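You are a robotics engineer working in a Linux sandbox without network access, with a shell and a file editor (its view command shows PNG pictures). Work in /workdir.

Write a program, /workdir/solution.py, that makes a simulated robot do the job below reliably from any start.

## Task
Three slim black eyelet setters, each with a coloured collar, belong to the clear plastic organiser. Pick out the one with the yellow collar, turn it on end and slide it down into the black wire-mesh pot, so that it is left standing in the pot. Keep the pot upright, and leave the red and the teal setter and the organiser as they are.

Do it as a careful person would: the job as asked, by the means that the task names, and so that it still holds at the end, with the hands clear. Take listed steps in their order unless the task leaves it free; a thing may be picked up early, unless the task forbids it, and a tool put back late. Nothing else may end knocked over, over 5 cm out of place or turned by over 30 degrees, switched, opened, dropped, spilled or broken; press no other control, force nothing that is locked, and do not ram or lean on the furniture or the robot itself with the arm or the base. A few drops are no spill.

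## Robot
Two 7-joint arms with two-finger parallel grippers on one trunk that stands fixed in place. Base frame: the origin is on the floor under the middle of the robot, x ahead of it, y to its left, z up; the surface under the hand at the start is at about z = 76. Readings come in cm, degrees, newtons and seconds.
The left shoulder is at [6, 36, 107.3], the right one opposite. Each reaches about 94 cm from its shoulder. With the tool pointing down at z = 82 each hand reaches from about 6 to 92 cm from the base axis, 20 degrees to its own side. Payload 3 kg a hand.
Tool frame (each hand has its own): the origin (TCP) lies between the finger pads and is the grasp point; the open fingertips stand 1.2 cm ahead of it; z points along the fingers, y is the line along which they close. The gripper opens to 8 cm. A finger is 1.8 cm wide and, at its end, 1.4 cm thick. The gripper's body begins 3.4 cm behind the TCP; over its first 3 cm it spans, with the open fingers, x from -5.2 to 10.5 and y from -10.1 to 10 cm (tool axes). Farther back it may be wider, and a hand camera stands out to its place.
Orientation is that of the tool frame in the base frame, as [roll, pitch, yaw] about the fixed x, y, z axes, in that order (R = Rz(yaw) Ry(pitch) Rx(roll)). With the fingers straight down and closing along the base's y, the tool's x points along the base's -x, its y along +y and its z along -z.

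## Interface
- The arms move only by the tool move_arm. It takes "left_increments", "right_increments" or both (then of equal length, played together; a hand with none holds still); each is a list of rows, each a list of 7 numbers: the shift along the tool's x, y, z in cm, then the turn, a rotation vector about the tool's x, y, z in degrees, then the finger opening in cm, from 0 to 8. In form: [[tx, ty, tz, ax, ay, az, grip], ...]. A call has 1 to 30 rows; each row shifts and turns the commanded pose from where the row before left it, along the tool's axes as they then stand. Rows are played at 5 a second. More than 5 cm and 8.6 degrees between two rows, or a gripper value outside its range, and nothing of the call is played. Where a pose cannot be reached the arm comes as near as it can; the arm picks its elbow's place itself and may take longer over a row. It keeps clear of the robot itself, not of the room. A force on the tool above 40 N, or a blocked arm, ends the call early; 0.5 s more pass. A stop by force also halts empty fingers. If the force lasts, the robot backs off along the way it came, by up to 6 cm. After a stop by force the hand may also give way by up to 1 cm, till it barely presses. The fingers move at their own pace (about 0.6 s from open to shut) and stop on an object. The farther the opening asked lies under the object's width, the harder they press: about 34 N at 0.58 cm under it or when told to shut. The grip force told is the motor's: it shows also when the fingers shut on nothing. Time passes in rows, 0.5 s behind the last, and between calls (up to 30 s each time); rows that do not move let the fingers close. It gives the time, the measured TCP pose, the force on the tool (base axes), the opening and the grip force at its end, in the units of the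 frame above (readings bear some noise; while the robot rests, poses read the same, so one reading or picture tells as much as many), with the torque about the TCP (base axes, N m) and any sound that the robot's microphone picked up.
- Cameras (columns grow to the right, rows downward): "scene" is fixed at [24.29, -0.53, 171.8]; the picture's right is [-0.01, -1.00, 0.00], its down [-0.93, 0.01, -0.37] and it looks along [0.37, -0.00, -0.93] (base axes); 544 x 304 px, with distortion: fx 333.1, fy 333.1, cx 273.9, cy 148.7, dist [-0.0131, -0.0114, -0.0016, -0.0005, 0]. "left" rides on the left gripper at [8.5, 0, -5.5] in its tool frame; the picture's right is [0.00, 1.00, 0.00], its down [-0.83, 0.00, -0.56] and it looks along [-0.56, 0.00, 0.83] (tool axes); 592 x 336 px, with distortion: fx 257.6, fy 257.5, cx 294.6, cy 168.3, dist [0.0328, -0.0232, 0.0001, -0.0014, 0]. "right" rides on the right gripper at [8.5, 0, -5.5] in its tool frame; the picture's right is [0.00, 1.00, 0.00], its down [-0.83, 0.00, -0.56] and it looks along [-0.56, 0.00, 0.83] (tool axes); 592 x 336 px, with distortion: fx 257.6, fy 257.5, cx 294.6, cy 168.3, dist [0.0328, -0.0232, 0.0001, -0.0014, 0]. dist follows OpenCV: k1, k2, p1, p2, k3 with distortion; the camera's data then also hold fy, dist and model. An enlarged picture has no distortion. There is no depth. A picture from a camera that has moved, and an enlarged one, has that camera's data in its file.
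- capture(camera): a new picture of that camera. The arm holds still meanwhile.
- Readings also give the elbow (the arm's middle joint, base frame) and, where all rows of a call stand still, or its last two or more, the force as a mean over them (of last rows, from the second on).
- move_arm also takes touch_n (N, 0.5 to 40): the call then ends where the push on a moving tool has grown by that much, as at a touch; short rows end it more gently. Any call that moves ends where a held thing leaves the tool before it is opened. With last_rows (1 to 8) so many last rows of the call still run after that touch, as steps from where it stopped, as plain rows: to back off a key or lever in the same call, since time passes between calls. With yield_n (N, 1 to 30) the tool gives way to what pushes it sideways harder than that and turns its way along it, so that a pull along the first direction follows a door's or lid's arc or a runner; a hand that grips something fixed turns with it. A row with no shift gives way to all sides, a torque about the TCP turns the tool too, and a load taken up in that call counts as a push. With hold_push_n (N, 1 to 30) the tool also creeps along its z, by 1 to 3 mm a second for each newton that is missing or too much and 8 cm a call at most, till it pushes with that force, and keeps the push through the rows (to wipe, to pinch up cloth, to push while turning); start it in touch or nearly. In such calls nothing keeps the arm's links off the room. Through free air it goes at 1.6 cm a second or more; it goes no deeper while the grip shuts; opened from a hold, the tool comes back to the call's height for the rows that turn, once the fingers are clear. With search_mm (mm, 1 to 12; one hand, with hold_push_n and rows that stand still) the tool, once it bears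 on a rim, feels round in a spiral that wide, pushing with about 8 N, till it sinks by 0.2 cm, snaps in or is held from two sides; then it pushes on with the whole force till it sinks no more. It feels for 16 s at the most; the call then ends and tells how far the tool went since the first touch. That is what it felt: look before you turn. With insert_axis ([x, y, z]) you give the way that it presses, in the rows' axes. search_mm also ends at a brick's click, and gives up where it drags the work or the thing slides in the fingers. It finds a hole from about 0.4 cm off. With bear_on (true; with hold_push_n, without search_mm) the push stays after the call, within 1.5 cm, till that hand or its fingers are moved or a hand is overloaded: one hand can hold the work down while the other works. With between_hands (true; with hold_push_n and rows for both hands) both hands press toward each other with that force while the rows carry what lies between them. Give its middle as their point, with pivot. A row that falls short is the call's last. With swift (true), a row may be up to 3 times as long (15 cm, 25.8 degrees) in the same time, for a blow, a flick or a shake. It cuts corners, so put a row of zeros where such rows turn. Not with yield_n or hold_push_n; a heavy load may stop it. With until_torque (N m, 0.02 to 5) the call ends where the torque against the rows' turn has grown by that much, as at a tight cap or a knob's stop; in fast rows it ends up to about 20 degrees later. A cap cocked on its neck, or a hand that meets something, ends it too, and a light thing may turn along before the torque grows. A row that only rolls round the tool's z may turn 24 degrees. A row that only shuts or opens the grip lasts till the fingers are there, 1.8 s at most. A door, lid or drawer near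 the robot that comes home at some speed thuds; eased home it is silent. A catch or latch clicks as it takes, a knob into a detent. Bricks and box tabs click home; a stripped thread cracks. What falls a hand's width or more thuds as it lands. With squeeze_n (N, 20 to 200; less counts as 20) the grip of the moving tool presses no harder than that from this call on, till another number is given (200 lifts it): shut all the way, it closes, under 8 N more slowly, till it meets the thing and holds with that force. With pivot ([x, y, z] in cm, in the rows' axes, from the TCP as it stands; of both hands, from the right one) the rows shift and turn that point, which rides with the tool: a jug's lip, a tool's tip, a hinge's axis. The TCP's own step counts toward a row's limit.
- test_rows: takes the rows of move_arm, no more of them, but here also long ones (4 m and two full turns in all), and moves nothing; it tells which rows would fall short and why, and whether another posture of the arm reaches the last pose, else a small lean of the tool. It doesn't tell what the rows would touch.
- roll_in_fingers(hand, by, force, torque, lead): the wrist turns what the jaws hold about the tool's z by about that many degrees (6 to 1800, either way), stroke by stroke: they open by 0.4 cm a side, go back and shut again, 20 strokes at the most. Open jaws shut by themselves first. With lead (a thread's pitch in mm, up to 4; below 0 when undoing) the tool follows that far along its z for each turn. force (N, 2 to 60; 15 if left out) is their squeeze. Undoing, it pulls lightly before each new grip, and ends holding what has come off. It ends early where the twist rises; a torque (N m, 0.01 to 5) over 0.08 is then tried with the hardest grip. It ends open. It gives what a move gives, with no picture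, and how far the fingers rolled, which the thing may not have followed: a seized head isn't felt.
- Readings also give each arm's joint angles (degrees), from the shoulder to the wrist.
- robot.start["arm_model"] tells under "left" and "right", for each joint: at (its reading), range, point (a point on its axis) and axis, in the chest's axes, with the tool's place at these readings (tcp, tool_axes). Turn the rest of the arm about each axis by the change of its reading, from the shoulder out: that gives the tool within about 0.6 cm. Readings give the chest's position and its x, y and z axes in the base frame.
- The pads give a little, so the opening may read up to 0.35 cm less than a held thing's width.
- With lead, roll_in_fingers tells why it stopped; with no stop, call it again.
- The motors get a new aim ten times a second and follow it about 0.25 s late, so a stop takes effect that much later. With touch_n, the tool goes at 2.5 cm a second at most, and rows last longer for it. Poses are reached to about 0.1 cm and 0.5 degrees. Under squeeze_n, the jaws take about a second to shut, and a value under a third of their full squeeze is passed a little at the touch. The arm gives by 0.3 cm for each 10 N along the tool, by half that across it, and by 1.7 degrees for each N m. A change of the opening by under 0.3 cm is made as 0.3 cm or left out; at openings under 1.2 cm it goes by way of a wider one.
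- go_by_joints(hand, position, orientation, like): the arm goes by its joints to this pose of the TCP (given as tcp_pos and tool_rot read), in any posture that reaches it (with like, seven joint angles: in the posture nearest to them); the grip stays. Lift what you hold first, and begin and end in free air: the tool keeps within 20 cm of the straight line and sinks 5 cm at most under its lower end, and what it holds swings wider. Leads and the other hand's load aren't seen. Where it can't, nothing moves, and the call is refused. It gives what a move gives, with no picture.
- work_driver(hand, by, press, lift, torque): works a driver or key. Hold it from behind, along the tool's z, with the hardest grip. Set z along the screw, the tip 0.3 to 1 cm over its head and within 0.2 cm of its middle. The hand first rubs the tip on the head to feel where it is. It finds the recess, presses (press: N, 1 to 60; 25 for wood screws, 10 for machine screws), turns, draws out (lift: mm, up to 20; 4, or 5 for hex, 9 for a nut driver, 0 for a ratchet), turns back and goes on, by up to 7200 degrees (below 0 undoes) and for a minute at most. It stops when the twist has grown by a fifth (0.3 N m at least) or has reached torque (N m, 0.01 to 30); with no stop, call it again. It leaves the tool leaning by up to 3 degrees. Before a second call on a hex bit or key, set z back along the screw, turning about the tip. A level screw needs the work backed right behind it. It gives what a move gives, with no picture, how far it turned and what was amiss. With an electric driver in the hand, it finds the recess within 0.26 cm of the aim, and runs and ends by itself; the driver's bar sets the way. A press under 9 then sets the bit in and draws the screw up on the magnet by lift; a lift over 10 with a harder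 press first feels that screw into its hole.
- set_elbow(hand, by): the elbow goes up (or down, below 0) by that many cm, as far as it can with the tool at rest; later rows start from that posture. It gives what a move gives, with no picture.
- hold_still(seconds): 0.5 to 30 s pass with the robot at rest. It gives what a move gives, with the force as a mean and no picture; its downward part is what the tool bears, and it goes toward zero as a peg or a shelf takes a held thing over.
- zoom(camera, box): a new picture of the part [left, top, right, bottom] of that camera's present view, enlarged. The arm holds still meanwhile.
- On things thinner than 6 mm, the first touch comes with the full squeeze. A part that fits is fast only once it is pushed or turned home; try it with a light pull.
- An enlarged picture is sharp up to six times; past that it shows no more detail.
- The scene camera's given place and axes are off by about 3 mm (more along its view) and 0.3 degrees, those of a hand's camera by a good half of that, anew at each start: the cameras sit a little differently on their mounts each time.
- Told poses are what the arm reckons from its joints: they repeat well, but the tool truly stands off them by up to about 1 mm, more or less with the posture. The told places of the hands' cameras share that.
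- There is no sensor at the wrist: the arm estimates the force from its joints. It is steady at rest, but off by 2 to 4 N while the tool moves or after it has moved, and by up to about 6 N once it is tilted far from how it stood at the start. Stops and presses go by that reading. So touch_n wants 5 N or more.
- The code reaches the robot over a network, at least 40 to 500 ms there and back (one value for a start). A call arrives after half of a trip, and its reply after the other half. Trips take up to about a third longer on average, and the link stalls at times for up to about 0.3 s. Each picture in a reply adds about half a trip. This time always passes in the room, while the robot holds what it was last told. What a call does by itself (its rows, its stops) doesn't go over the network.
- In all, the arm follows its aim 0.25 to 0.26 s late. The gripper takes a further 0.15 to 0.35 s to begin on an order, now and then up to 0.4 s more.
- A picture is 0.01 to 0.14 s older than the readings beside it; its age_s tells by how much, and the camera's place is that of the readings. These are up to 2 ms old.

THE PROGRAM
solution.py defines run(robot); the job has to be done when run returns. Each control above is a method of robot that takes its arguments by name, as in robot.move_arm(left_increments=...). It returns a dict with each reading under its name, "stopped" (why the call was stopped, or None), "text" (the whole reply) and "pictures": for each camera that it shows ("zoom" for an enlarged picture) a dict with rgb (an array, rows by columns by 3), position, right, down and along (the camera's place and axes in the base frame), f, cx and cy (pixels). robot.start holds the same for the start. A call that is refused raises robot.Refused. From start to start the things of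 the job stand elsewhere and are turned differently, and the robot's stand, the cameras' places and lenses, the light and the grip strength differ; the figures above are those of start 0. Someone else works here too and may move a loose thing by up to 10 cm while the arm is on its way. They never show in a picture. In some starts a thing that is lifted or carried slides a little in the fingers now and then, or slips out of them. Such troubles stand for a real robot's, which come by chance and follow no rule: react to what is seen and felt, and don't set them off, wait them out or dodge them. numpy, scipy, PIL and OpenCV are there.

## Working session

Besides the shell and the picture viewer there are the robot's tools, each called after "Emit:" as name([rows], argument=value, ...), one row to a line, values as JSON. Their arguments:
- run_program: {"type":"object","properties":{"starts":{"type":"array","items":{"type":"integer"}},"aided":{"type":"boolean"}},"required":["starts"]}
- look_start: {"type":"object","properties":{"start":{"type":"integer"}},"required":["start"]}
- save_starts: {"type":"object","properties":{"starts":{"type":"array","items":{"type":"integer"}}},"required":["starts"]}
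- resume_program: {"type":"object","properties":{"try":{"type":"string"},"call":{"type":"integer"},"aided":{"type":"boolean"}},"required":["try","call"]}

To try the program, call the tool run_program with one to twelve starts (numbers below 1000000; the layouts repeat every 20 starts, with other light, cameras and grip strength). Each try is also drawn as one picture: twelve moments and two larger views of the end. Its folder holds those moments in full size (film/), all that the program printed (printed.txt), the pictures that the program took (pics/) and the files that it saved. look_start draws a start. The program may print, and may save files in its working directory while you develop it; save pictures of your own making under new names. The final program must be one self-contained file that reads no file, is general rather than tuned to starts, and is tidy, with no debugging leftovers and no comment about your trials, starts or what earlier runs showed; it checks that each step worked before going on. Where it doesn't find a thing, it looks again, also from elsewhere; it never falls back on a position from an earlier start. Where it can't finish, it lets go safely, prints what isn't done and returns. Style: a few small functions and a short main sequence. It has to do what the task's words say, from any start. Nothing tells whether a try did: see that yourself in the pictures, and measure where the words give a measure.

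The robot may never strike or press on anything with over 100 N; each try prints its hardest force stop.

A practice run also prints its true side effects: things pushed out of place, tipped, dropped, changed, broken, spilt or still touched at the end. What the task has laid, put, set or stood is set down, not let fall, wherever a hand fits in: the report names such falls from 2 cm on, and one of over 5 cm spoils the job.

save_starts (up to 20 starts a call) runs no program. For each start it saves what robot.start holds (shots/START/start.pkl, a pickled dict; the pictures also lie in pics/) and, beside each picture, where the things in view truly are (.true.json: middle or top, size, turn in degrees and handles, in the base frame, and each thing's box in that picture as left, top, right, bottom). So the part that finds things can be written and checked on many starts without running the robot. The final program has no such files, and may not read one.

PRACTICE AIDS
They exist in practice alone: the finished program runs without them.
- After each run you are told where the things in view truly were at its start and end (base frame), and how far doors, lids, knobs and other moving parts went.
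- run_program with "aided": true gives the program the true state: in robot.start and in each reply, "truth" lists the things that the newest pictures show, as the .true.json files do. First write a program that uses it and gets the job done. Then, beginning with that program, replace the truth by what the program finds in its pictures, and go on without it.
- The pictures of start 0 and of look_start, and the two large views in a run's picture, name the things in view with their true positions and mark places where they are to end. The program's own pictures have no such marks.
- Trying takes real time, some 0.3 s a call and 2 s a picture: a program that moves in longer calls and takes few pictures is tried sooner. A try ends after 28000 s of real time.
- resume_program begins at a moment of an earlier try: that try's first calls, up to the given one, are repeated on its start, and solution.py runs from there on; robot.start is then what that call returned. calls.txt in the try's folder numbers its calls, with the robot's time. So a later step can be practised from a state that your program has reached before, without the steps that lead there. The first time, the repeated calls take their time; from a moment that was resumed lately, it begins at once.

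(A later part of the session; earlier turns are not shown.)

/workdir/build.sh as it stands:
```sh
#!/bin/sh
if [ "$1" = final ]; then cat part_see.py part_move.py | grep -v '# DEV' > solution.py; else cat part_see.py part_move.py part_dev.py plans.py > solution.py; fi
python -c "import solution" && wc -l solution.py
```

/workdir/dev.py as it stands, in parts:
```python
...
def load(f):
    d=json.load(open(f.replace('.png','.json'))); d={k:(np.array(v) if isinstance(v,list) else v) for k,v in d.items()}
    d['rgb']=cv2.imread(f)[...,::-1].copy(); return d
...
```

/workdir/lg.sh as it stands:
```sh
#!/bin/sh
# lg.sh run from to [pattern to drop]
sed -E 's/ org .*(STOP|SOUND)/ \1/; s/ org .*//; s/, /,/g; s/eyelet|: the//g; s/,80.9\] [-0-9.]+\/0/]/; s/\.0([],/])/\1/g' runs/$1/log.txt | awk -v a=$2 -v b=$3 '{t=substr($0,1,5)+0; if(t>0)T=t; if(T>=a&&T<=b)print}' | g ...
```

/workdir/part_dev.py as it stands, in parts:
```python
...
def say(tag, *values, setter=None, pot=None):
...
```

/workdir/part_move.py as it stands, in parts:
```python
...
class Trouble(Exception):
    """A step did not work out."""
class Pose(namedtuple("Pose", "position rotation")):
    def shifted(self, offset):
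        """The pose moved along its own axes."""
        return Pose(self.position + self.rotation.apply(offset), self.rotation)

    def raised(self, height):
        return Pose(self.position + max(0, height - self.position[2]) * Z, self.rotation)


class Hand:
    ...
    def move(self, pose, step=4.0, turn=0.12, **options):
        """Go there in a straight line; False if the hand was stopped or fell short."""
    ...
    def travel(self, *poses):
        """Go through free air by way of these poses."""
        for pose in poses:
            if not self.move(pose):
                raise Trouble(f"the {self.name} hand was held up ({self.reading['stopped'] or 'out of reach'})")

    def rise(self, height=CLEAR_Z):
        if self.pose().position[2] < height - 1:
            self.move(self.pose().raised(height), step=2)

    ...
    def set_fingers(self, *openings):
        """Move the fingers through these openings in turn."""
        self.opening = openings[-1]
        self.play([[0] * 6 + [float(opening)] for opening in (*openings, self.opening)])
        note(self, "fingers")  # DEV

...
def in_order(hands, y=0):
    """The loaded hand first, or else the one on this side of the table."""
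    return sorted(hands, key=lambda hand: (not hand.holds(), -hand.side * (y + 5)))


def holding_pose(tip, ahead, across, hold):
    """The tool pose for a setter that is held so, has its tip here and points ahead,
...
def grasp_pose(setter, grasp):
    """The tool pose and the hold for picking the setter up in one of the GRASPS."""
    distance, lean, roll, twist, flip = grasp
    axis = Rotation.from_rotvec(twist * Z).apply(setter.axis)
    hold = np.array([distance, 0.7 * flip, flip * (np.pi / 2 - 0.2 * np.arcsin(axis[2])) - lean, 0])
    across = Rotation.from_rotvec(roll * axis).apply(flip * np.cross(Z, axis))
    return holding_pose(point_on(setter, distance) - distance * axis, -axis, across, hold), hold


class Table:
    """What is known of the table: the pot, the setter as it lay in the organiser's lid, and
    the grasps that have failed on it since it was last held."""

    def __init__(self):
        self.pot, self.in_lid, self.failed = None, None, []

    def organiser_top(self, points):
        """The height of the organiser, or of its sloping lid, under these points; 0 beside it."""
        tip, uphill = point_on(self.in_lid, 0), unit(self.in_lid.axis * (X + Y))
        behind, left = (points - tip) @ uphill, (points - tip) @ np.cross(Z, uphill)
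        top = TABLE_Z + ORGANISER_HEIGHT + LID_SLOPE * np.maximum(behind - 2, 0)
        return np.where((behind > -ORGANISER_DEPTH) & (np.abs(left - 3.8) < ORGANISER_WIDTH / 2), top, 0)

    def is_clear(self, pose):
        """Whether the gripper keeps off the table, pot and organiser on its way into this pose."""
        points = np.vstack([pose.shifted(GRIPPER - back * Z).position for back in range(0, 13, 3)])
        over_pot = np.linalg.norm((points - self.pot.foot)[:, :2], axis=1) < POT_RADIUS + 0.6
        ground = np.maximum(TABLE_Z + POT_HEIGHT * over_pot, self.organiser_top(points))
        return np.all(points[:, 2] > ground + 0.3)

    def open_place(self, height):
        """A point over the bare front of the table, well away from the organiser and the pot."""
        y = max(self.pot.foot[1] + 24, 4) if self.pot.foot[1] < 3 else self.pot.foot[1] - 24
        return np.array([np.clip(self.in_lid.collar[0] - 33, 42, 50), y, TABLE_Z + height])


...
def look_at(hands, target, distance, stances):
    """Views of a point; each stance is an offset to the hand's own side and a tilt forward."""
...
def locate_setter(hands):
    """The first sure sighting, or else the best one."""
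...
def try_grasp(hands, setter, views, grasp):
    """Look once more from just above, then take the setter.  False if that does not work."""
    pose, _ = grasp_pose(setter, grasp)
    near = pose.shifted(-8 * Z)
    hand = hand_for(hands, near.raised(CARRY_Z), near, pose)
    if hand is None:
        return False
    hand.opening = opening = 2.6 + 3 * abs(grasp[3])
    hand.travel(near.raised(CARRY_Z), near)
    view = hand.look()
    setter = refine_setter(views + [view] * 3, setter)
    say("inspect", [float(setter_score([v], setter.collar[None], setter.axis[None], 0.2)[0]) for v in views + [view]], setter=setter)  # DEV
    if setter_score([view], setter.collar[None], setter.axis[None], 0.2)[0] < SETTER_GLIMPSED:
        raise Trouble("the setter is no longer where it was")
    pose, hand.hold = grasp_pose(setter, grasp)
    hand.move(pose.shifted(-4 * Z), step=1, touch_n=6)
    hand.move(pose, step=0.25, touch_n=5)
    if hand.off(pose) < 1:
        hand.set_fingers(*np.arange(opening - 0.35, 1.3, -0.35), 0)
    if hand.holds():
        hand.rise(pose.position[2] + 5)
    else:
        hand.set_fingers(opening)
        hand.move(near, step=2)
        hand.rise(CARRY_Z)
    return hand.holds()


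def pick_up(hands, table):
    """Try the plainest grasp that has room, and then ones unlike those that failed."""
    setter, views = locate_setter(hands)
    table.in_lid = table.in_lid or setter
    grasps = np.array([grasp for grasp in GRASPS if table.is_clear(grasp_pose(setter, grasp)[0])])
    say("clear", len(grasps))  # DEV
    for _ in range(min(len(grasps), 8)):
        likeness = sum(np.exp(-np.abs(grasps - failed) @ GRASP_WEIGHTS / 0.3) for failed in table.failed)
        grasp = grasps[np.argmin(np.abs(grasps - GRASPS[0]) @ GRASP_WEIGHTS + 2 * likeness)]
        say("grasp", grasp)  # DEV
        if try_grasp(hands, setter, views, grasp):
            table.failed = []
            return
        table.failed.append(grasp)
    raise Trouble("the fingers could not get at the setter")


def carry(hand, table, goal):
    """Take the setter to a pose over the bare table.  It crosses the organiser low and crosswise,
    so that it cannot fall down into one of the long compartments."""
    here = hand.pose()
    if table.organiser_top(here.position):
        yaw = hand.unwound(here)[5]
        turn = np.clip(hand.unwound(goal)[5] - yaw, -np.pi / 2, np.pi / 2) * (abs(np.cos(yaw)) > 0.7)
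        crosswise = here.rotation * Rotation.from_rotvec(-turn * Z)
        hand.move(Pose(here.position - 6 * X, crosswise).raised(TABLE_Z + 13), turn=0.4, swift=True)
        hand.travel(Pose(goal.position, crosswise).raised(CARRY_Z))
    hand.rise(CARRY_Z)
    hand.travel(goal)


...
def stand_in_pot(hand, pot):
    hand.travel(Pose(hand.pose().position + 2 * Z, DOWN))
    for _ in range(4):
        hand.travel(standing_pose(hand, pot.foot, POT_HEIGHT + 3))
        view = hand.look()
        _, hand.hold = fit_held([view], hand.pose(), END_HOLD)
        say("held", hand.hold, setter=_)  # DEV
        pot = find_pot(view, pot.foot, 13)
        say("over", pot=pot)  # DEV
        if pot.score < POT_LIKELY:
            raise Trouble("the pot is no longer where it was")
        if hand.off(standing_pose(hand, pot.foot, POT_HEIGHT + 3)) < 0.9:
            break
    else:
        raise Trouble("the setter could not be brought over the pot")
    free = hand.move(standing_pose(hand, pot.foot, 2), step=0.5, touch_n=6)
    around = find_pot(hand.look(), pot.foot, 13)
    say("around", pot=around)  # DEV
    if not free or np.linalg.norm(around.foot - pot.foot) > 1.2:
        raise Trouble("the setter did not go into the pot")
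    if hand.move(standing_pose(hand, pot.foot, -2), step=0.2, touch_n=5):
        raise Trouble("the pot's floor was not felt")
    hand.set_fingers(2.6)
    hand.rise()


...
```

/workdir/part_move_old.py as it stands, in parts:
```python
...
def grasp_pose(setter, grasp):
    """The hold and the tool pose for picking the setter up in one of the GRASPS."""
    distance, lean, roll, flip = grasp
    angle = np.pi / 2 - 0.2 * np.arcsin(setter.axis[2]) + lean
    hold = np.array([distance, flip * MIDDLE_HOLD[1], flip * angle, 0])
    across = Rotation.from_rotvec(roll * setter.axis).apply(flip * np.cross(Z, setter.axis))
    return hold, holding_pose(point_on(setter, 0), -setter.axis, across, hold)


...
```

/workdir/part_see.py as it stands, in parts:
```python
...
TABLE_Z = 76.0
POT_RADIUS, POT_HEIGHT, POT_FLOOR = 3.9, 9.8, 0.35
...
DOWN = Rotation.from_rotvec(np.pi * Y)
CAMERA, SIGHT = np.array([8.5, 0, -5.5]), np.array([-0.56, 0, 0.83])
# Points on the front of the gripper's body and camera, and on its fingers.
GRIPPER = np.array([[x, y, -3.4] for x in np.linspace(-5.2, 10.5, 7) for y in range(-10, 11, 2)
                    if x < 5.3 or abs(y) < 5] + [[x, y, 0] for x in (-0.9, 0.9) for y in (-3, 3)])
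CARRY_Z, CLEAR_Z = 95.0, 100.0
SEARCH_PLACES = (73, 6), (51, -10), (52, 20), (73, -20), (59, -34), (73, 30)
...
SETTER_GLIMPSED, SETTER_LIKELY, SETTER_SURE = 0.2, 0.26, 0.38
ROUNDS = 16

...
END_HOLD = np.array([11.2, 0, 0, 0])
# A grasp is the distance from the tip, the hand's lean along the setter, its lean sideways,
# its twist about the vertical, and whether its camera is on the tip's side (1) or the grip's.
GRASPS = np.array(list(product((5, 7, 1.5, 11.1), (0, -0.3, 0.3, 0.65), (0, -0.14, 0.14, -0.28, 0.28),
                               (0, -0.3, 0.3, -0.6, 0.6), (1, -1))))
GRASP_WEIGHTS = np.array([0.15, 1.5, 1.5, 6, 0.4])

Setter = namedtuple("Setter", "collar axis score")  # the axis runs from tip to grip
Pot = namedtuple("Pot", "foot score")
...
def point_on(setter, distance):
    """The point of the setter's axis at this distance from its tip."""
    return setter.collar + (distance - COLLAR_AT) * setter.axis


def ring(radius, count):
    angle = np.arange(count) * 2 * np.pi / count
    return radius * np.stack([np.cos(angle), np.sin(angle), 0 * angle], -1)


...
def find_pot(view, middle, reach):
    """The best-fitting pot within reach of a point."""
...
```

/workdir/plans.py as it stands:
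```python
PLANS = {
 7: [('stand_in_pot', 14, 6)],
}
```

```bash
cd /workdir && cp part_move.py part_move_b.py && cp part_see.py part_see_b.py && python - <<'E'
s=open('part_see.py').read()
a=s.index("# Points on the front of the gripper's body"); b=s.index("CARRY_Z, CLEAR_Z")
s=s[:a]+'''# Points on the gripper's body, camera and fingers, and in the space that they sweep on the way down.
GRIPPER = np.array([[x, y, -3.4] for x in np.linspace(-5.2, 10.5, 7) for y in range(-10, 11, 2)
                    if x < 5.3 or abs(y) < 5] + [[x, y, 0] for x in (-0.9, 0.9) for y in (-3, 3)])
SWEPT = np.vstack([GRIPPER - back * Z for back in range(0, 13, 3)])
'''+s[b:]
a=s.index("# A grasp is the distance"); b=s.index("Setter = namedtuple")
s=s[:a]+'''# A grasp is the distance from the tip, the hand's lean along the setter, its lean sideways,
# and whether its camera is on the tip's side (1) or the grip's.  The first is the plainest.
GRASPS = np.array(list(product((5, 7, 1.5, 11.1), (0, -0.3, 0.3, 0.65), (0, -0.14, 0.14, -0.28, 0.28), (1, -1))))
GRASP_WEIGHTS = np.array([0.15, 1.5, 1.5, 0.4])

'''+s[b:]
s=s.replace("ROUNDS = 16","ROUNDS = 20")
open('part_see.py','w').write(s)

s=open('part_move.py').read()
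s=s.replace('''    distance, lean, roll, twist, flip = grasp
    axis = Rotation.from_rotvec(twist * Z).apply(setter.axis)
''','''    distance, lean, roll, flip = grasp
    axis = setter.axis
''').replace("holding_pose(point_on(setter, distance) - distance * axis, -axis, across, hold), hold","holding_pose(point_on(setter, 0), -axis, across, hold), hold")
a=s.index("class Table:"); b=s.index("    def organiser_top")
s=s[:a]+'''def unlike(grasp):
    """How much each of the GRASPS differs from this one."""
    return np.abs(GRASPS - grasp) @ GRASP_WEIGHTS


class Table:
    """What is known of the table: the pot and its own place, the setter as it lay in the
    organiser's lid and as it was last seen, and how unpromising each grasp is on it there."""

    def __init__(self):
        self.pot = self.pot_home = self.in_lid = self.setter = self.costs = None

    def note_setter(self, setter):
        if self.setter is None or np.linalg.norm(setter.collar - self.setter.collar) > 3:
            self.costs = unlike(GRASPS[0])
        self.in_lid, self.setter = self.in_lid or setter, setter

'''+s[b:]
a=s.index("    def is_clear"); b=s.index("    def open_place")
s=s[:a]+'''    def clear_grasps(self, foot):
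        """Which grasps keep the gripper off the table, the organiser and a pot at this place."""
        points = np.array([grasp_pose(self.setter, grasp)[0].shifted(SWEPT).position for grasp in GRASPS])
        over_pot = np.linalg.norm((points - foot)[..., :2], axis=-1) < POT_RADIUS + 0.6
        ground = np.maximum(TABLE_Z + POT_HEIGHT * over_pot, self.organiser_top(points))
        return np.all(points[..., 2] > ground + 0.3, axis=1)

    def roomiest_pot_place(self):
        """The place on the bare table, near the pot's own, that leaves most room for the fingers."""
        def gap(foot):
            return min(np.linalg.norm((point_on(self.setter, d) - foot)[:2]) for d in range(13))
        places = [foot for foot in self.pot_home + ring(4, 12)
                  if 21 < point_on(self.in_lid, 0)[0] - foot[0] < 40 and gap(foot) > gap(self.pot.foot) > 3]
        return max([self.pot.foot] + places, key=lambda foot: self.clear_grasps(foot) @ np.exp(-self.costs))

'''+s[b:]
s=s.replace("    hand.opening = opening = 2.6 + 3 * abs(grasp[3])\n","    hand.opening = 2.6\n")
s=s.replace("hand.set_fingers(*np.arange(opening - 0.35, 1.3, -0.35), 0)","hand.set_fingers(2.2, 1.8, 1.4, 0)")
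s=s.replace("        hand.set_fingers(opening)\n","        hand.set_fingers(2.6)\n")
a=s.index("def pick_up"); b=s.index("def carry")
s=s[:a]+'''def make_room(hands, table):
    """If the pot is in the gripper's way, pinch its rim and slide it a little aside."""
    if table.pot_home is None:
        table.pot_home = table.pot.foot
    goal = table.roomiest_pot_place()
    say("room", goal - table.pot.foot)  # DEV
    if np.linalg.norm(goal - table.pot.foot) < 1.5:
        return
    foot = find_pot(look_at(hands, table.pot.foot, 32, [(0, -0.3)])[0], table.pot.foot, 13).foot
    if np.linalg.norm(foot - table.pot.foot) > 1.5:
        raise Trouble("the pot is no longer where it was")
    hand, _ = in_order(hands, table.pot.foot[1])
    rim = Pose(foot + POT_RADIUS * hand.side * Y + (POT_HEIGHT - 0.2) * Z, DOWN)
    hand.opening = 3
    hand.travel(rim.raised(CARRY_Z))
    if hand.move(rim, step=0.5, touch_n=6):
        hand.set_fingers(2.2, 1.4, 0)
        hand.move(Pose(rim.position + goal - foot + 0.2 * Z, DOWN), step=0.4, touch_n=8)
        hand.set_fingers(3)
    hand.rise()


def pick_up(hands, table):
    """Try the plainest grasp that has room, and then ones unlike those that failed."""
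    setter, views = locate_setter(hands)
    table.note_setter(setter)
    clear = table.clear_grasps(table.pot.foot)
    say("clear", clear.sum())  # DEV
    for _ in range(min(clear.sum(), 6)):
        grasp = GRASPS[clear][table.costs[clear].argmin()]
        say("grasp", grasp)  # DEV
        likeness = np.exp(-unlike(grasp) / 0.3)
        table.costs += 0.25 * likeness
        if try_grasp(hands, setter, views, grasp):
            return
        table.costs += 1.75 * likeness
    make_room(hands, table)
    raise Trouble("the fingers could not get at the setter")


'''+s[b:]
s=s.replace("here.position - 6 * X, crosswise","here.position - 2 * X, crosswise")
open('part_move.py','w').write(s)
E
printf "PLANS = {\n 7: [('stand_in_pot', 14, 6)],\n 0: [('carry', 1, 0.0)],\n 2: [('carry', 1, 0.5)],\n 5: [('carry', 1, 0.75)],\n}\n" > plans.py; ./build.sh; python - <<'E'
import json,glob
for c in ['scene','left','right']:
    for t in json.load(open(f'/workdir/shots/0/pics/000_{c}.true.json'))['things']:
        if 'vase' in t['name'] or t['name']=='tool pot': print(t)
E
```

```text
761 solution.py
{'name': 'tool pot', 'centre': [51.1, -4.7, 80.9], 'size': [8.0, 8.0, 9.8], 'yaw': -84.0, 'tilt': 0, 'foot_top_z': [76.0, 85.8], 'box': [275, 160, 305, 198]}
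{'name': 'tool pot', 'centre': [51.1, -4.7, 80.9], 'size': [8.0, 8.0, 9.8], 'yaw': -84.0, 'tilt': 0, 'foot_top_z': [76.0, 85.8], 'box': [18, -4, 128, 70]}
{'name': 'tool pot', 'centre': [51.1, -4.7, 80.9], 'size': [8.0, 8.0, 9.8], 'yaw': -84.0, 'tilt': 0, 'foot_top_z': [76.0, 85.8], 'box': [391, 19, 494, 104]}
```

Emit:
run_program(starts=[31,7,0,2,5], aided=true)

```text
start 31: the program ran to its end; ended at 1158 s after 665 calls; force stops 0; side effects: none; picture: runs/015_start31/film.png
truly, at the start (base frame, cm): yellow eyelet setter middle [76.5, 1.2, 84.0], turned -90.0 degrees; tool pot middle [48.7, -14.6, 80.9], turned -18.0 degrees; gem jar lid middle [57.9, 10.3, 78.2], turned -90.0 degrees; purple gem jar middle [59.2, 10.3, 78.2], turned -90.0 degrees; topaz gem jar middle [61.2, 10.3, 78.2], turned -90.0 degrees; torn envelope middle [59.7, 16.0, 78.2], turned -90.0 degrees; amber gem jar middle [63.2, 10.3, 78.2], turned -90.0 degrees; green button middle [59.9, 18.2, 77.4], turned -70.0 degrees; letter charm middle [58.3, 6.6, 76.3], turned -90.0 degrees; maroon button middle [61.0, 18.1, 77.4], turned -70.0 degrees; brad box middle [59.9, 16.2, 76.7], turned -90.0 degrees; mauve gem jar middle [65.2, 10.3, 78.2], turned -90.0 degrees; ribbon slide middle [60.7, 4.8, 76.3], turned -90.0 degrees; bead organiser middle [65.1, 5.0, 78.7], turned -90.0 degrees; gold star snap box middle [60.7, -0.5, 77.3], turned -91.0 degrees; rose gem jar middle [67.2, 10.3, 78.2], turned -90.0 degrees
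truly, at the end (base frame, cm): yellow eyelet setter middle [49.0, -13.0, 76.7], turned -50.0 degrees; tool pot middle [46.4, -18.2, 80.9], turned -16.0 degrees; press lever middle [70.1, 54.0, 90.2], turned to -48.0 degrees (shut -48.0, open 1.0); eyelet dish middle [65.0, -48.0, 77.2], turned -90.0 degrees; yellow setter grip middle [51.7, -16.6, 76.7], slid to -0.0 (shut 0.0, open 4.0); setting mat middle [63.0, -28.5, 76.1], turned -89.0 degrees; green button middle [59.9, 18.2, 77.4], turned -70.0 degrees; maroon button middle [61.0, 18.1, 77.4], turned -70.0 degrees; torn envelope middle [59.7, 16.0, 78.2], turned -90.0 degrees; black button middle [62.1, 18.1, 77.3], turned -70.0 degrees; brad box middle [59.9, 16.2, 76.7], turned -90.0 degrees; embossing press middle [67.7, 54.0, 79.2], turned -90.0 degrees; gem jar lid middle [57.9, 10.3, 78.2], turned -90.0 degrees
truly, parts that move: press lever turns from -48 (shut) to 1 (open) degrees: -48 at the start, -48 to -48 on the way, -48 at the end; teal setter grip slides from 0 (shut) to 40 (open) mm: -0 at the start, -0 to -0 on the way, -0 at the end; yellow setter grip slides from 0 (shut) to 40 (open) mm: -0 at the start, -0 to -0 on the way, -0 at the end; organiser lid turns from 0 (shut) to 144 (open) degrees: 144.1 at the start, 144.1 to 144.2 on the way, 144.2 at the end; red setter grip slides from 0 (shut) to 40 (open) mm: -0 at the start, -0 to -0 on the way, -0 at the end
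Looking afresh: the setter slipped out of the fingers
Looking afresh: the fingers could not get at the setter
Looking afresh: the setter slipped out of the fingers
Looking afresh: the setter slipped out of the fingers
Looking afresh: the fingers could not get at the setter
Looking afresh: the fingers could not get at the setter
Looking afresh: the fingers could not get at the setter
Looking afresh: the fingers could not get at the setter
Looking afresh: the fingers could not get at the setter
Not done: the yellow setter was not seen standing in the pot.

start 7: the program ran to its end; ended at 198 s after 122 calls; force stops 0; side effects: none; picture: runs/015_start7/film.png
truly, at the start (base frame, cm): yellow eyelet setter middle [81.5, 1.2, 84.0], turned -90.0 degrees; tool pot middle [49.5, -12.0, 80.9], turned 61.0 degrees; torn envelope middle [64.7, 16.0, 78.2], turned -90.0 degrees; gem jar lid middle [62.9, 10.3, 78.2], turned -90.0 degrees; green button middle [64.9, 18.2, 77.4], turned -70.0 degrees; maroon button middle [66.0, 18.2, 77.4], turned -70.0 degrees; purple gem jar middle [64.2, 10.3, 78.2], turned -90.0 degrees; black button middle [67.1, 18.2, 77.3], turned -70.0 degrees; brad box middle [64.9, 16.2, 76.7], turned -90.0 degrees; topaz gem jar middle [66.2, 10.3, 78.2], turned -90.0 degrees; amber gem jar middle [68.2, 10.3, 78.2], turned -90.0 degrees; mauve gem jar middle [70.2, 10.3, 78.2], turned -90.0 degrees; letter charm middle [63.3, 6.6, 76.3], turned -90.0 degrees; seed bead bag middle [73.4, 16.2, 78.8], turned -90.0 degrees; rose gem jar middle [72.2, 10.3, 78.2], turned -90.0 degrees; leaf charm packet middle [72.5, 16.1, 76.8], turned -90.0 degrees
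truly, at the end (base frame, cm): yellow eyelet setter middle [51.5, -12.0, 81.0], turned 154.0 degrees; tool pot middle [49.5, -12.0, 80.9], turned 61.0 degrees; yellow setter grip middle [52.5, -12.0, 85.4], slid to -0.0 (shut 0.0, open 4.0); press lever middle [75.1, 54.0, 90.2], turned to -48.0 degrees (shut -48.0, open 1.0); eyelet dish middle [70.0, -48.0, 77.2], turned -90.0 degrees; setting mat middle [68.0, -28.5, 76.1], turned -88.0 degrees; torn envelope middle [64.7, 16.0, 78.2], turned -90.0 degrees
truly, parts that move: press lever turns from -48 (shut) to 1 (open) degrees: -48 at the start, -48 to -48 on the way, -48 at the end; yellow setter grip slides from 0 (shut) to 40 (open) mm: -0 at the start, -0 to 0.2 on the way, -0 at the end; organiser lid turns from 0 (shut) to 144 (open) degrees: 144.1 at the start, 144.1 to 144.3 on the way, 144.3 at the end; teal setter grip slides from 0 (shut) to 40 (open) mm: -0 at the start, -0 to -0 on the way, -0 at the end; red setter grip slides from 0 (shut) to 40 (open) mm: -0 at the start, -0 to -0 on the way, -0 at the end
Looking afresh: forced drop
Done.

start 0: the program ran to its end; ended at 163 s after 98 calls; force stops 0; side effects: none; picture: runs/015_start0/film.png
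truly, at the start (base frame, cm): yellow eyelet setter middle [81.5, 6.2, 84.0], turned -90.0 degrees; tool pot middle [51.1, -4.7, 80.9], turned -84.0 degrees; setting mat middle [68.0, -23.5, 76.1], turned -89.0 degrees; eyelet pot lid middle [64.9, -1.1, 78.8], turned -90.0 degrees; torn envelope middle [64.7, 21.0, 78.2], turned -90.0 degrees; green button middle [64.9, 23.2, 77.4], turned -70.0 degrees; gem jar lid middle [62.9, 15.3, 78.2], turned -90.0 degrees; maroon button middle [66.0, 23.1, 77.4], turned -70.0 degrees; purple gem jar middle [64.2, 15.3, 78.2], turned -90.0 degrees; eyelet pot middle [64.7, -1.1, 77.5], turned -90.0 degrees; brad box middle [65.0, 21.2, 76.7], turned -90.0 degrees; topaz gem jar middle [66.2, 15.3, 78.2], turned -90.0 degrees; amber gem jar middle [68.2, 15.3, 78.2], turned -90.0 degrees; eyelet dish middle [70.0, -43.0, 77.2], turned -90.0 degrees; red eyelet setter middle [82.4, 20.8, 84.2], turned -90.0 degrees; pewter flower snap box middle [70.5, -1.2, 77.3], turned -90.0 degrees
truly, at the end (base frame, cm): yellow eyelet setter middle [52.9, -4.7, 81.0], turned -124.0 degrees; tool pot middle [51.1, -4.7, 80.9], turned -84.0 degrees; black eyelet middle [68.4, -43.4, 77.0], turned -90.0 degrees; torn envelope middle [64.8, 20.9, 78.2], turned -90.0 degrees; eyelet dish middle [70.0, -43.0, 77.2], turned -90.0 degrees; nickel eyelet middle [70.3, -41.8, 77.0], turned -90.0 degrees; maroon button middle [66.0, 23.1, 77.4], turned -70.0 degrees; press lever middle [75.1, 59.0, 90.2], turned to -48.0 degrees (shut -48.0, open 1.0); copper eyelet middle [71.7, -42.8, 77.0], turned -90.0 degrees; yellow setter grip middle [53.9, -4.7, 85.4], slid to -0.0 (shut 0.0, open 4.0); setting mat middle [68.0, -23.5, 76.1], turned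 -89.0 degrees; purple gem jar middle [64.2, 15.3, 78.2], turned -90.0 degrees
truly, parts that move: press lever turns from -48 (shut) to 1 (open) degrees: -48 at the start, -48 to -48 on the way, -48 at the end; yellow setter grip slides from 0 (shut) to 40 (open) mm: -0 at the start, -0 to 0.2 on the way, -0 at the end; organiser lid turns from 0 (shut) to 144 (open) degrees: 144.1 at the start, 143.1 to 144.3 on the way, 143.1 at the end; teal setter grip slides from 0 (shut) to 40 (open) mm: -0 at the start, -0 to -0 on the way, -0 at the end; red setter grip slides from 0 (shut) to 40 (open) mm: -0 at the start, -0 to -0 on the way, -0 at the end
Looking afresh: forced drop
Done.

start 2: the program ran to its end; ended at 347 s after 251 calls; force stops 0; side effects: none; picture: runs/015_start2/film.png
truly, at the start (base frame, cm): yellow eyelet setter middle [81.5, 6.2, 84.0], turned -90.0 degrees; tool pot middle [42.5, -3.0, 80.9], turned 17.0 degrees; torn envelope middle [64.7, 21.0, 78.2], turned -90.0 degrees; maroon button middle [66.0, 23.1, 77.4], turned -70.0 degrees; red eyelet setter middle [82.4, 20.8, 84.2], turned -90.0 degrees; brad box middle [65.0, 21.2, 76.7], turned -90.0 degrees; red setter grip middle [86.0, 20.9, 86.8], slid to -0.0 (shut 0.0, open 4.0); gem jar lid middle [62.9, 15.3, 78.2], turned -90.0 degrees; purple gem jar middle [64.2, 15.3, 78.2], turned -90.0 degrees; topaz gem jar middle [66.2, 15.3, 78.2], turned -90.0 degrees; teal setter grip middle [80.5, 16.5, 83.3], slid to -0.0 (shut 0.0, open 4.0); seed bead bag middle [73.4, 21.2, 78.8], turned -90.0 degrees; teal eyelet setter middle [84.3, 17.3, 85.8], turned 99.0 degrees; amber gem jar middle [68.2, 15.3, 78.2], turned -90.0 degrees; mauve gem jar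 middle [70.2, 15.3, 78.2], turned -90.0 degrees; leaf charm packet middle [72.5, 21.1, 76.8], turned -90.0 degrees
truly, at the end (base frame, cm): yellow eyelet setter middle [79.0, 5.4, 81.8], turned 0.0 degrees; tool pot middle [42.5, -3.0, 80.9], turned 17.0 degrees; grey button middle [64.0, 23.4, 77.3], turned -70.0 degrees; green button middle [64.9, 23.2, 77.4], turned -70.0 degrees; torn envelope middle [64.7, 21.0, 78.2], turned -90.0 degrees; eyelet dish middle [70.0, -43.0, 77.2], turned -90.0 degrees; maroon button middle [66.0, 23.2, 77.4], turned -70.0 degrees; brad box middle [64.9, 21.2, 76.7], turned -90.0 degrees; black button middle [67.1, 23.2, 77.3], turned -70.0 degrees; gem jar lid middle [62.9, 15.3, 78.2], turned -90.0 degrees; setting mat middle [68.0, -23.5, 76.1], turned -89.0 degrees; purple gem jar middle [64.2, 15.3, 78.2], turned -90.0 degrees
truly, parts that move: red setter grip slides from 0 (shut) to 40 (open) mm: -0 at the start, -0 to -0 on the way, -0 at the end; teal setter grip slides from 0 (shut) to 40 (open) mm: -0 at the start, -0 to -0 on the way, -0 at the end; press lever turns from -48 (shut) to 1 (open) degrees: -48 at the start, -48 to -48 on the way, -48 at the end; yellow setter grip slides from 0 (shut) to 40 (open) mm: -0 at the start, -0 to -0 on the way, -0 at the end; organiser lid turns from 0 (shut) to 144 (open) degrees: 144.1 at the start, 144.1 to 144.7 on the way, 144.7 at the end
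Looking afresh: forced drop
Looking afresh: the fingers could not get at the setter
Looking afresh: the fingers could not get at the setter
Looking afresh: the fingers could not get at the setter
Looking afresh: the fingers could not get at the setter
Looking afresh: the fingers could not get at the setter
Looking afresh: the fingers could not get at the setter
Looking afresh: the fingers could not get at the setter
Looking afresh: the fingers could not get at the setter
Looking afresh: the fingers could not get at the setter
Not done: the yellow setter was not seen standing in the pot.

start 5: the program ran to its end; ended at 463 s after 268 calls; force stops 0; side effects: none; picture: runs/015_start5/film.png
truly, at the start (base frame, cm): yellow eyelet setter middle [81.5, 11.2, 84.0], turned -90.0 degrees; tool pot middle [52.8, -1.1, 80.9], turned 13.0 degrees; setting mat middle [68.0, -18.5, 76.1], turned -89.0 degrees; gem jar lid middle [62.9, 20.3, 78.2], turned -90.0 degrees; purple gem jar middle [64.2, 20.3, 78.2], turned -90.0 degrees; torn envelope middle [64.7, 26.0, 78.2], turned -90.0 degrees; topaz gem jar middle [66.2, 20.3, 78.2], turned -90.0 degrees; amber gem jar middle [68.2, 20.3, 78.2], turned -90.0 degrees; green button middle [64.9, 28.2, 77.4], turned -70.0 degrees; maroon button middle [66.0, 28.1, 77.4], turned -70.0 degrees; brad box middle [65.0, 26.2, 76.7], turned -90.0 degrees; mauve gem jar middle [70.2, 20.3, 78.2], turned -90.0 degrees; teal setter grip middle [80.5, 21.5, 83.3], slid to -0.0 (shut 0.0, open 4.0); rose gem jar middle [72.2, 20.3, 78.2], turned -90.0 degrees; red eyelet setter middle [82.4, 25.8, 84.2], turned -90.0 degrees; bead organiser middle [70.1, 15.0, 78.7], turned -90.0 degrees
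truly, at the end (base frame, cm): yellow eyelet setter middle [79.0, 11.3, 81.8], turned 0.0 degrees; tool pot middle [52.8, -1.1, 80.9], turned 13.0 degrees; torn envelope middle [64.7, 26.0, 78.2], turned -90.0 degrees; brad box middle [64.9, 26.2, 76.7], turned -90.0 degrees; gem jar lid middle [62.9, 20.3, 78.2], turned -90.0 degrees; eyelet dish middle [70.0, -38.0, 77.2], turned -90.0 degrees; purple gem jar middle [64.2, 20.3, 78.2], turned -90.0 degrees; topaz gem jar middle [66.2, 20.3, 78.2], turned -90.0 degrees; bead scale tare button middle [61.4, -66.5, 77.9], slid to -0.0 (shut 0.0, open 0.2); letter charm middle [63.3, 16.6, 76.3], turned -91.0 degrees; amber gem jar middle [68.2, 20.3, 78.2], turned -90.0 degrees
truly, parts that move: teal setter grip slides from 0 (shut) to 40 (open) mm: -0 at the start, -0 to -0 on the way, -0 at the end; yellow setter grip slides from 0 (shut) to 40 (open) mm: -0 at the start, -0 to -0 on the way, -0 at the end; organiser lid turns from 0 (shut) to 144 (open) degrees: 144.1 at the start, 144.1 to 144.7 on the way, 144.7 at the end; red setter grip slides from 0 (shut) to 40 (open) mm: -0 at the start, -0 to -0 on the way, -0 at the end; bead scale tare button slides from 0 (shut) to 2 (open) mm: -0 at the start, -0 to -0 on the way, -0 at the end
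Looking afresh: forced drop
Looking afresh: the setter is no longer where it was
Looking afresh: the fingers could not get at the setter
Looking afresh: the fingers could not get at the setter
Looking afresh: the fingers could not get at the setter
Looking afresh: the fingers could not get at the setter
Looking afresh: the fingers could not get at the setter
Looking afresh: the fingers could not get at the setter
Looking afresh: the fingers could not get at the setter
Looking afresh: the setter is no longer where it was
Not done: the yellow setter was not seen standing in the pot.
```

```bash
cd /workdir; ./lg.sh 015_start31 50 700 'look|setter\?|w 8|w 7.9|pot\?|verify|close|,(95|94.9|95.1|100|100.1|99.9)\] err' | sed -E 's/STOP stopped in row [0-9]+ \([a-z ]+\)/STOP/; s/force on the tool.*/touch/' | cut -c1-125 | awk '/TROUBLE/{n++} n>=1 && n<=5' | head -70
```

```text
      TROUBLE the setter slipped out of the fingers
 77.5 l move [40,40,106] err 0.04 0.2 w 4.01 yell[51.5,-3.9,76.7] 146/90 tool[48.7,-14.8]
      clear 0
      room [-2,-3.46,0]
159.8 r move [48.7,-18.7,85.6] err 0.05 0.4 w 2.99 yell[51.5,-3.9,76.7] 146/90 tool[48.7,-14.8]
161.8 r fingers [48.7,-18.6,85.6] w 0.31 yell[51.5,-3.9,76.7] 146/90 tool[48.6,-14.9]
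164.6 r move [46.5,-21.8,85.8] err 0.04 0.4 w 0.37 yell[51.5,-3.9,76.7] 146/90 tool[46.5,-18.1]
166.2 r fingers [46.5,-21.9,85.8] w 2.96 yell[51.5,-3.9,76.7] 146/90 tool[46.4,-18.2]
      TROUBLE the fingers could not get at the setter
      clear 1
      grasp [5,0.3,-0.14,-1]
218.5 l move [49.5,-5,85] err 0.07 0.2 w 2.58 yell[51.5,-3.9,76.7] 146/90 tool[46.4,-18.2]
      inspect [0.65,0.18,0.57,0.63] mid [51.5,-4,76.7] ax [0.56,0.83,0] score 0.55 ERR ax -0.09 lat 0.03
222.2 l move [50.5,-4.4,81.2] err 0.09 0.2 w 2.58 yell[51.5,-3.9,76.7] 146/90 tool[46.4,-18.2]
226.2 l move [51.6,-3.7,77.8] err 0.42 0.3 w 2.58 yell[51.5,-3.9,76.7] 146/90 tool[46.4,-18.2] STOP touch
228.4 l fingers [51.5,-3.7,77.8] w 0.88 yell[51.5,-4,76.7] 146/90 tool[46.4,-18.2]
229.8 l move [51.5,-3.8,82.3] err 0.09 0.1 w 0.88 yell[51.5,-4,81.2] 146/90 tool[46.4,-18.2]
231.5 l move [51.4,-3.7,90.6] err 4.39 0.1 w 0.0 yell[50.8,-6.7,76.7] 61/90 tool[46.4,-18.2] STOP held thing left the tool; t
      TROUBLE the setter slipped out of the fingers
238.0 l move [40,39.9,106] err 0.08 0.5 w 0.0 yell[50.8,-6.7,76.7] 61/90 tool[46.4,-18.2]
      clear 1
      grasp [7,0.3,-0.14,-1]
301.4 l move [49.8,-6,84.9] err 0.13 0.3 w 2.58 yell[50.8,-6.7,76.7] 61/90 tool[46.4,-18.2]
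      inspect [0.42,0.41,0.34,0.59] mid [50.7,-6.7,76.7] ax [0.57,0.82,0] score 0.49 ERR ax -0.10 lat 0.08
306.3 l move [50.9,-5.5,81.2] err 0.14 0.3 w 2.58 yell[50.8,-6.7,76.7] 61/90 tool[46.4,-18.2]
310.5 l move [51.7,-4.8,77.8] err 0.49 0.4 w 2.58 yell[50.8,-6.7,76.7] 61/90 tool[46.4,-18.2] STOP touch
312.7 l fingers [51.7,-4.8,77.8] w 0.88 yell[50.6,-6.6,76.7] 145/90 tool[46.4,-18.2]
314.1 l move [51.7,-4.7,82.3] err 0.10 0.0 w 0.88 yell[50.6,-6.6,81.2] 145/90 tool[46.4,-18.2]
318.3 l move [42,7.2,94.7] err 0.02 0.4 w 0.88 yell[42,5,93.6] 2/90 tool[46.4,-18.2]
319.9 l move [42,7.2,79.7] err 0.04 0.2 w 0.88 yell[42,5.1,78.5] -3/90 tool[46.4,-18.2]
322.6 l move [41.9,7.2,77.8] err 2.13 0.2 w 0.92 yell[41.9,5.1,76.7] 0/90 tool[46.4,-18.2] STOP touch
324.2 l fingers [41.9,7.2,77.8] w 3.03 yell[41.9,5.1,76.7] 98/90 tool[46.4,-18.2]
325.4 l move [41.9,6,81.6] err 0.04 0.1 w 3.03 yell[41.9,5.1,76.7] 98/90 tool[46.4,-18.2]
331.9 l move [40,40,106.1] err 0.08 0.4 w 3.03 yell[41.9,5.1,76.7] 98/90 tool[46.4,-18.2]
      clear 96
      grasp [5,0,0,1]
403.1 l move [42.2,5.6,85.3] err 0.12 0.2 w 2.62 yell[41.9,5.1,76.7] 98/90 tool[46.4,-18.2]
      inspect [0.57,0.54,0.6,0.43] mid [42,5.2,76.7] ax [-0,1,0] score 0.50 ERR ax 0.11 lat 0.09
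406.7 l move [42,5.6,81.4] err 0.03 0.2 w 2.62 yell[41.9,5.1,76.7] 98/90 tool[46.4,-18.2]
410.9 l move [42,5.5,77.4] err 0.08 0.3 w 2.62 yell[41.9,5.1,76.7] 98/90 tool[46.4,-18.2]
413.3 l fingers [42,5.5,77.4] w 0.95 yell[42,5.1,76.7] 179/90 tool[46.4,-18.2]
414.7 l move [42,5.5,82.4] err 0.02 0.0 w 0.95 yell[41.9,5.1,81.7] -129/90 tool[46.4,-18.2]
423.2 l move [41.9,7.3,95.7] err 0.13 0.3 w 0.95 yell[41.9,7.1,95] 90/45 tool[46.4,-18.2]
426.0 r move [38,-4.9,97.9] err 0.12 0.6 w 4.39 yell[41.9,7.1,95] 90/45 tool[46.4,-18.2]
427.6 r move [34,-3.1,102.5] err 0.06 0.5 w 4.39 yell[41.9,7.1,94.9] 90/45 tool[46.4,-18.2]
      held [5.06,0.63,1.57,0.06] mid [42,7.2,95] ax [0.01,-0.7,0.71] score 1.80 ERR ax -0.09 lat 0.09
430.1 r move [42.1,-0.3,102.5] err 0.05 0.2 w 4.39 yell[42,7.2,95] 90/45 tool[46.4,-18.2]
432.8 r move [41.9,2.6,99.6] err 0.09 0.2 w 4.39 yell[42,7.1,95] 90/45 tool[46.4,-18.2]
434.6 r fingers [42,2.6,99.6] w 1.33 yell[42,7.1,94.9] 90/44 tool[46.4,-18.2]
436.4 l fingers [42,7.4,95.7] w 4.05 yell[42,7.1,94.9] 90/44 tool[46.4,-18.2]
438.0 l move [41.9,17.3,105.7] err 0.10 0.4 w 4.05 yell[42,7.2,94.9] 90/44 tool[46.4,-18.2]
440.2 r move [42,2.6,101.5] err 0.09 0.1 w 1.33 yell[42,2.5,95] 90/1 tool[46.4,-18.2]
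441.9 r move [46,-11.3,100.8] err 6.82 1.8 w 0.0 yell[48.8,-13.1,76.8] -141/90 tool[46.4,-18.2] STOP held thing left the tool
      TROUBLE the setter slipped out of the fingers
445.7 l move [40,40,106] err 0.06 0.2 w 4.05 yell[49,-13,76.7] -50/90 tool[46.4,-18.2]
      clear 0
      room [0,0,0]
      TROUBLE the fingers could not get at the setter
```

```bash
cd /workdir && ./lg.sh 015_start2 44 150 'look|setter\?|w 8|w 7.9|pot\?|verify' | sed -E 's/STOP stopped in row [0-9]+ \([a-z ]+\)/STOP/; s/force on the tool.*/touch/; s/ tool\[[^]]*\]//' | cut -c1-125 | head -20; echo;  ./lg.sh 015_start5 50 200 'look|setter\?|w 8|w 7.9|pot\?|verify' | sed -E 's/STOP stopped in row [0-9]+ \([a-z ]+\)/STOP/; s/force on the tool.*/touch/; s/ tool\[[^]]*\]//' | cut -c1-125 | head -30
```

```text
 46.8 l FORCED [79.5,6.1,89.5] w 0.0 yell[79,5.4,81.8] 0/90
      TROUBLE forced drop
 48.6 l move [79.5,6.1,100] err 0.04 0.1 w 0.0 yell[79,5.4,81.8] 0/90
 52.0 l move [39.9,39.9,105.9] err 0.20 0.3 w 0.0 yell[79,5.4,81.8] 0/90
      close [0.82,0.82,0.76] mid [78.8,5.3,81.7] ax [0.02,-1,-0.03] score 0.80 ERR ax 0.08 lat 0.27
      clear 0
      room [0,0,0]
      TROUBLE the fingers could not get at the setter
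      close [0.84,0.78,0.71] mid [78.7,5.4,81.8] ax [0.02,-1,-0.03] score 0.78 ERR ax 0.03 lat 0.31
      clear 0
      room [0,0,0]
      TROUBLE the fingers could not get at the setter
      close [0.82,0.79,0.71] mid [78.7,5.3,81.7] ax [0.03,-1,-0.04] score 0.77 ERR ax 0.09 lat 0.28
      clear 0
      room [0,0,0]
      TROUBLE the fingers could not get at the setter

 51.1 l move [81.7,11.1,84.6] err 0.27 0.2 w 2.62 yell[81.5,11.2,84] -90/57 STOP touch
 53.4 l fingers [81.6,11.2,84.6] w 0.93 yell[81.5,11.1,84] -89/57
 55.1 l move [81.6,11.1,89.4] err 0.04 0.1 w 0.93 yell[81.5,11.1,88.8] -89/57
 59.0 l FORCED [79.7,11.1,89.3] w 0.0 yell[79,11.3,81.8] 0/90
      TROUBLE forced drop
 61.1 l move [79.6,11.2,100.1] err 0.13 0.0 w 0.0 yell[79,11.3,81.8] 0/90
 64.8 l move [39.9,39.8,105.8] err 0.26 0.7 w 0.0 yell[79,11.3,81.8] 0/90
      close [0.71,0.72,0.72] mid [78.8,11.2,81.8] ax [-0.04,-1,0.04] score 0.72 ERR ax 0.07 lat 0.24
      clear 4
      grasp [7,0,0.28,1]
105.8 l move [76.3,9.2,95] err 0.05 0.4 w 2.56 yell[79,11.3,81.8] 0/90
107.1 l move [76.2,9.2,90.2] err 0.05 0.3 w 2.56 yell[79,11.3,81.8] 0/90
      inspect [0.75,0.63,0.66,0.72] mid [79,11.3,81.5] ax [0.01,-1,-0.03] score 0.70 ERR ax 0.00 lat 0.33
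111.9 l move [77.8,8.9,85.9] err 0.07 0.2 w 2.56 yell[79,11.3,81.8] 0/90
115.4 l move [78.5,8.9,83.6] err 1.53 0.2 w 2.56 yell[79,11.3,81.8] 0/90 STOP touch
116.7 l fingers [78.5,8.9,83.6] w 2.56 yell[79,11.3,81.8] 0/90
118.4 l move [76.2,9.2,90.2] err 0.15 0.0 w 2.56 yell[79,11.3,81.8] 0/90
120.0 l move [76.2,9.2,94.9] err 0.08 0.1 w 2.56 yell[79,11.3,81.8] 0/90
      grasp [11.1,0,0.28,1]
121.7 l move [76.1,5.1,95] err 0.05 0.0 w 2.56 yell[79,11.3,81.8] 0/90
123.0 l move [76.2,5.2,90.5] err 0.08 0.1 w 2.56 yell[79,11.3,81.8] 0/90
      inspect [0.71,0.62,0.72,0.17] mid [79,11.3,81.6] ax [0.03,-1,-0.06] score 0.42 ERR ax 0.02 lat 0.25
      TROUBLE the setter is no longer where it was
127.0 l move [76.2,5.3,100] err 0.06 0.1 w 2.56 yell[79,11.3,81.8] 0/90
130.7 l move [40.1,40,106] err 0.09 0.2 w 2.56 yell[79,11.3,81.8] 0/90
      close [0.78,0.69,0.69] mid [79,11.3,81.6] ax [0.03,-1,-0.04] score 0.72 ERR ax 0.01 lat 0.19
      clear 0
      room [0,0,0]
      TROUBLE the fingers could not get at the setter
```

```bash
cd /workdir && ./lg.sh 011_start0 0 2000 'look|setter\?|w 8|w 7.9|pot\?|verify' | sed -E 's/STOP stopped in row [0-9]+ \([a-z ]+\)/STOP/; s/force on the tool.*/touch/; s/ tool\[[^]]*\]//' | cut -c1-125 | head -36; ls runs/015_start31/pics | grep png | sed -n '14,18p'; python - <<'E'
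import cv2,glob,numpy as np
fs=sorted(glob.glob('/workdir/runs/014_start27/pics/*_right.png'))
print([f[-13:] for f in fs])
a=cv2.imread(fs[-6]); b=cv2.imread(fs[-7]); c=cv2.imread('/workdir/runs/014_start27/pics/000_scene.png')
cv2.imwrite('/workdir/v/a.png',np.hstack([cv2.resize(x,(888,504),interpolation=cv2.INTER_CUBIC) for x in (fs and b,c)]))
E
```

```text
      plan []
 45.3 l move [76.2,6,93] err 0.08 0.3 w 2.04 yell[79,6.3,81.9] 180/90 lid 144.6
 47.2 l move [77.5,6,86.3] err 0.02 0.4 w 2.04 yell[79,6.3,81.9] 180/90 lid 144.6
 51.7 l move [78.5,6,83.5] err 0.99 0.3 w 2.04 yell[79,6.3,81.9] 180/90 lid 144.6 STOP touch
 53.2 l fingers [78.5,6,83.4] w 0.0 yell[79,6.3,81.8] 180/90 lid 144.7
 54.6 l move [78.4,6,85.9] err 0.06 0.1 w 0.0 yell[79,6.3,81.8] 180/90 lid 144.7
 56.5 l fingers [78.5,6,85.9] w 2.01 yell[79,6.3,81.8] 180/90 lid 144.7
 58.7 l move [78.5,5.9,93] err 0.09 0.0 w 2.01 yell[79,6.3,81.8] 180/90 lid 144.7
 60.6 l move [76.2,6,93] err 0.01 0.5 w 3.0 yell[79,6.3,81.8] 180/90 lid 144.7
 61.9 l move [77.5,5.9,86.3] err 0.03 0.3 w 3.0 yell[79,6.3,81.8] 180/90 lid 144.7
 66.2 l move [78.4,5.9,83.7] err 1.27 0.2 w 3.0 yell[79,6.3,81.8] 180/90 lid 144.7 STOP touch
 67.7 l fingers [78.4,6,83.6] w 0.0 yell[79,6.3,81.8] 180/90 lid 144.7
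 69.0 l move [78.4,6,86.1] err 0.03 0.0 w 0.0 yell[79,6.3,81.8] 180/90 lid 144.7
 70.9 l fingers [78.4,5.9,86.1] w 2.01 yell[79,6.3,81.8] 180/90 lid 144.7
 72.5 l move [78.4,6,92.9] err 0.12 0.1 w 2.01 yell[79,6.3,81.8] 180/90 lid 144.7
 74.1 l move [75.1,5.9,93] err 0.13 0.5 w 2.01 yell[79,6.3,81.8] 180/90 lid 144.7
 75.2 l move [77,6,86.1] err 0.09 0.1 w 2.01 yell[79,6.3,81.8] 180/90 lid 144.7
 79.2 l move [78.2,6.1,83.7] err 1.42 0.2 w 2.01 yell[79,6.3,81.8] 180/90 lid 144.7 STOP touch
 80.8 l fingers [78.2,6.1,83.6] w 0.0 yell[79,6.3,81.8] 180/90 lid 144.7
 82.1 l move [78.1,6,86.2] err 0.12 0.0 w 0.0 yell[79,6.3,81.8] 180/90 lid 144.7
 84.0 l fingers [78.1,6,86.2] w 2.01 yell[79,6.3,81.8] 180/90 lid 144.7
 85.5 l move [78.1,6,93] err 0.06 0.0 w 2.01 yell[79,6.3,81.8] 180/90 lid 144.7
 87.3 l move [75.2,6,93.1] err 0.09 0.1 w 3.0 yell[79,6.3,81.8] 180/90 lid 144.7
 88.5 l move [77,6,86] err 0.04 0.2 w 3.0 yell[79,6.3,81.8] 180/90 lid 144.7
 92.2 l move [78,5.9,84] err 1.71 0.2 w 3.0 yell[79,6.3,81.8] 180/90 lid 144.7 STOP touch
 93.7 l fingers [78,6,83.9] w 0.0 yell[79,6.3,81.8] 180/90 lid 144.6
 95.1 l move [78,6,86.4] err 0.03 0.1 w 0.0 yell[79,6.3,81.8] 180/90 lid 144.6
 96.8 l fingers [78,6,86.4] w 2.01 yell[79,6.3,81.8] 180/90 lid 144.6
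 98.4 l move [78,6,93] err 0.05 0.1 w 2.01 yell[79,6.3,81.8] 180/90 lid 144.6
 99.9 l move [76.6,6,93] err 0.06 0.2 w 2.01 yell[79,6.3,81.8] 180/90 lid 144.6
101.2 l move [77.8,5.9,86.4] err 0.06 0.1 w 2.01 yell[79,6.3,81.8] 180/90 lid 144.6
105.8 l move [78.6,5.9,83.4] err 0.92 0.1 w 2.01 yell[79,6.3,81.8] 180/90 lid 144.6 STOP touch
107.4 l fingers [78.6,5.9,83.5] w 0.0 yell[79,6.3,81.8] 180/90 lid 144.6
108.7 l move [78.6,6,85.8] err 0.17 0.0 w 0.0 yell[79,6.3,81.8] 180/90 lid 144.6
110.7 l fingers [78.6,6,85.8] w 2.01 yell[79,6.3,81.8] 180/90 lid 144.6
112.3 l move [78.6,6,93] err 0.05 0.0 w 2.01 yell[79,6.3,81.8] 180/90 lid 144.6
032_left.png
045_right.png
047_right.png
060_right.png
062_right.png
['000_right.png', '003_right.png', '006_right.png', '008_right.png', '010_right.png', '013_right.png', '044_right.png', '047_right.png', '057_right.png', '060_right.png', '068_right.png', '070_right.png', '072_right.png', '075_right.png', '077_right.png']
```

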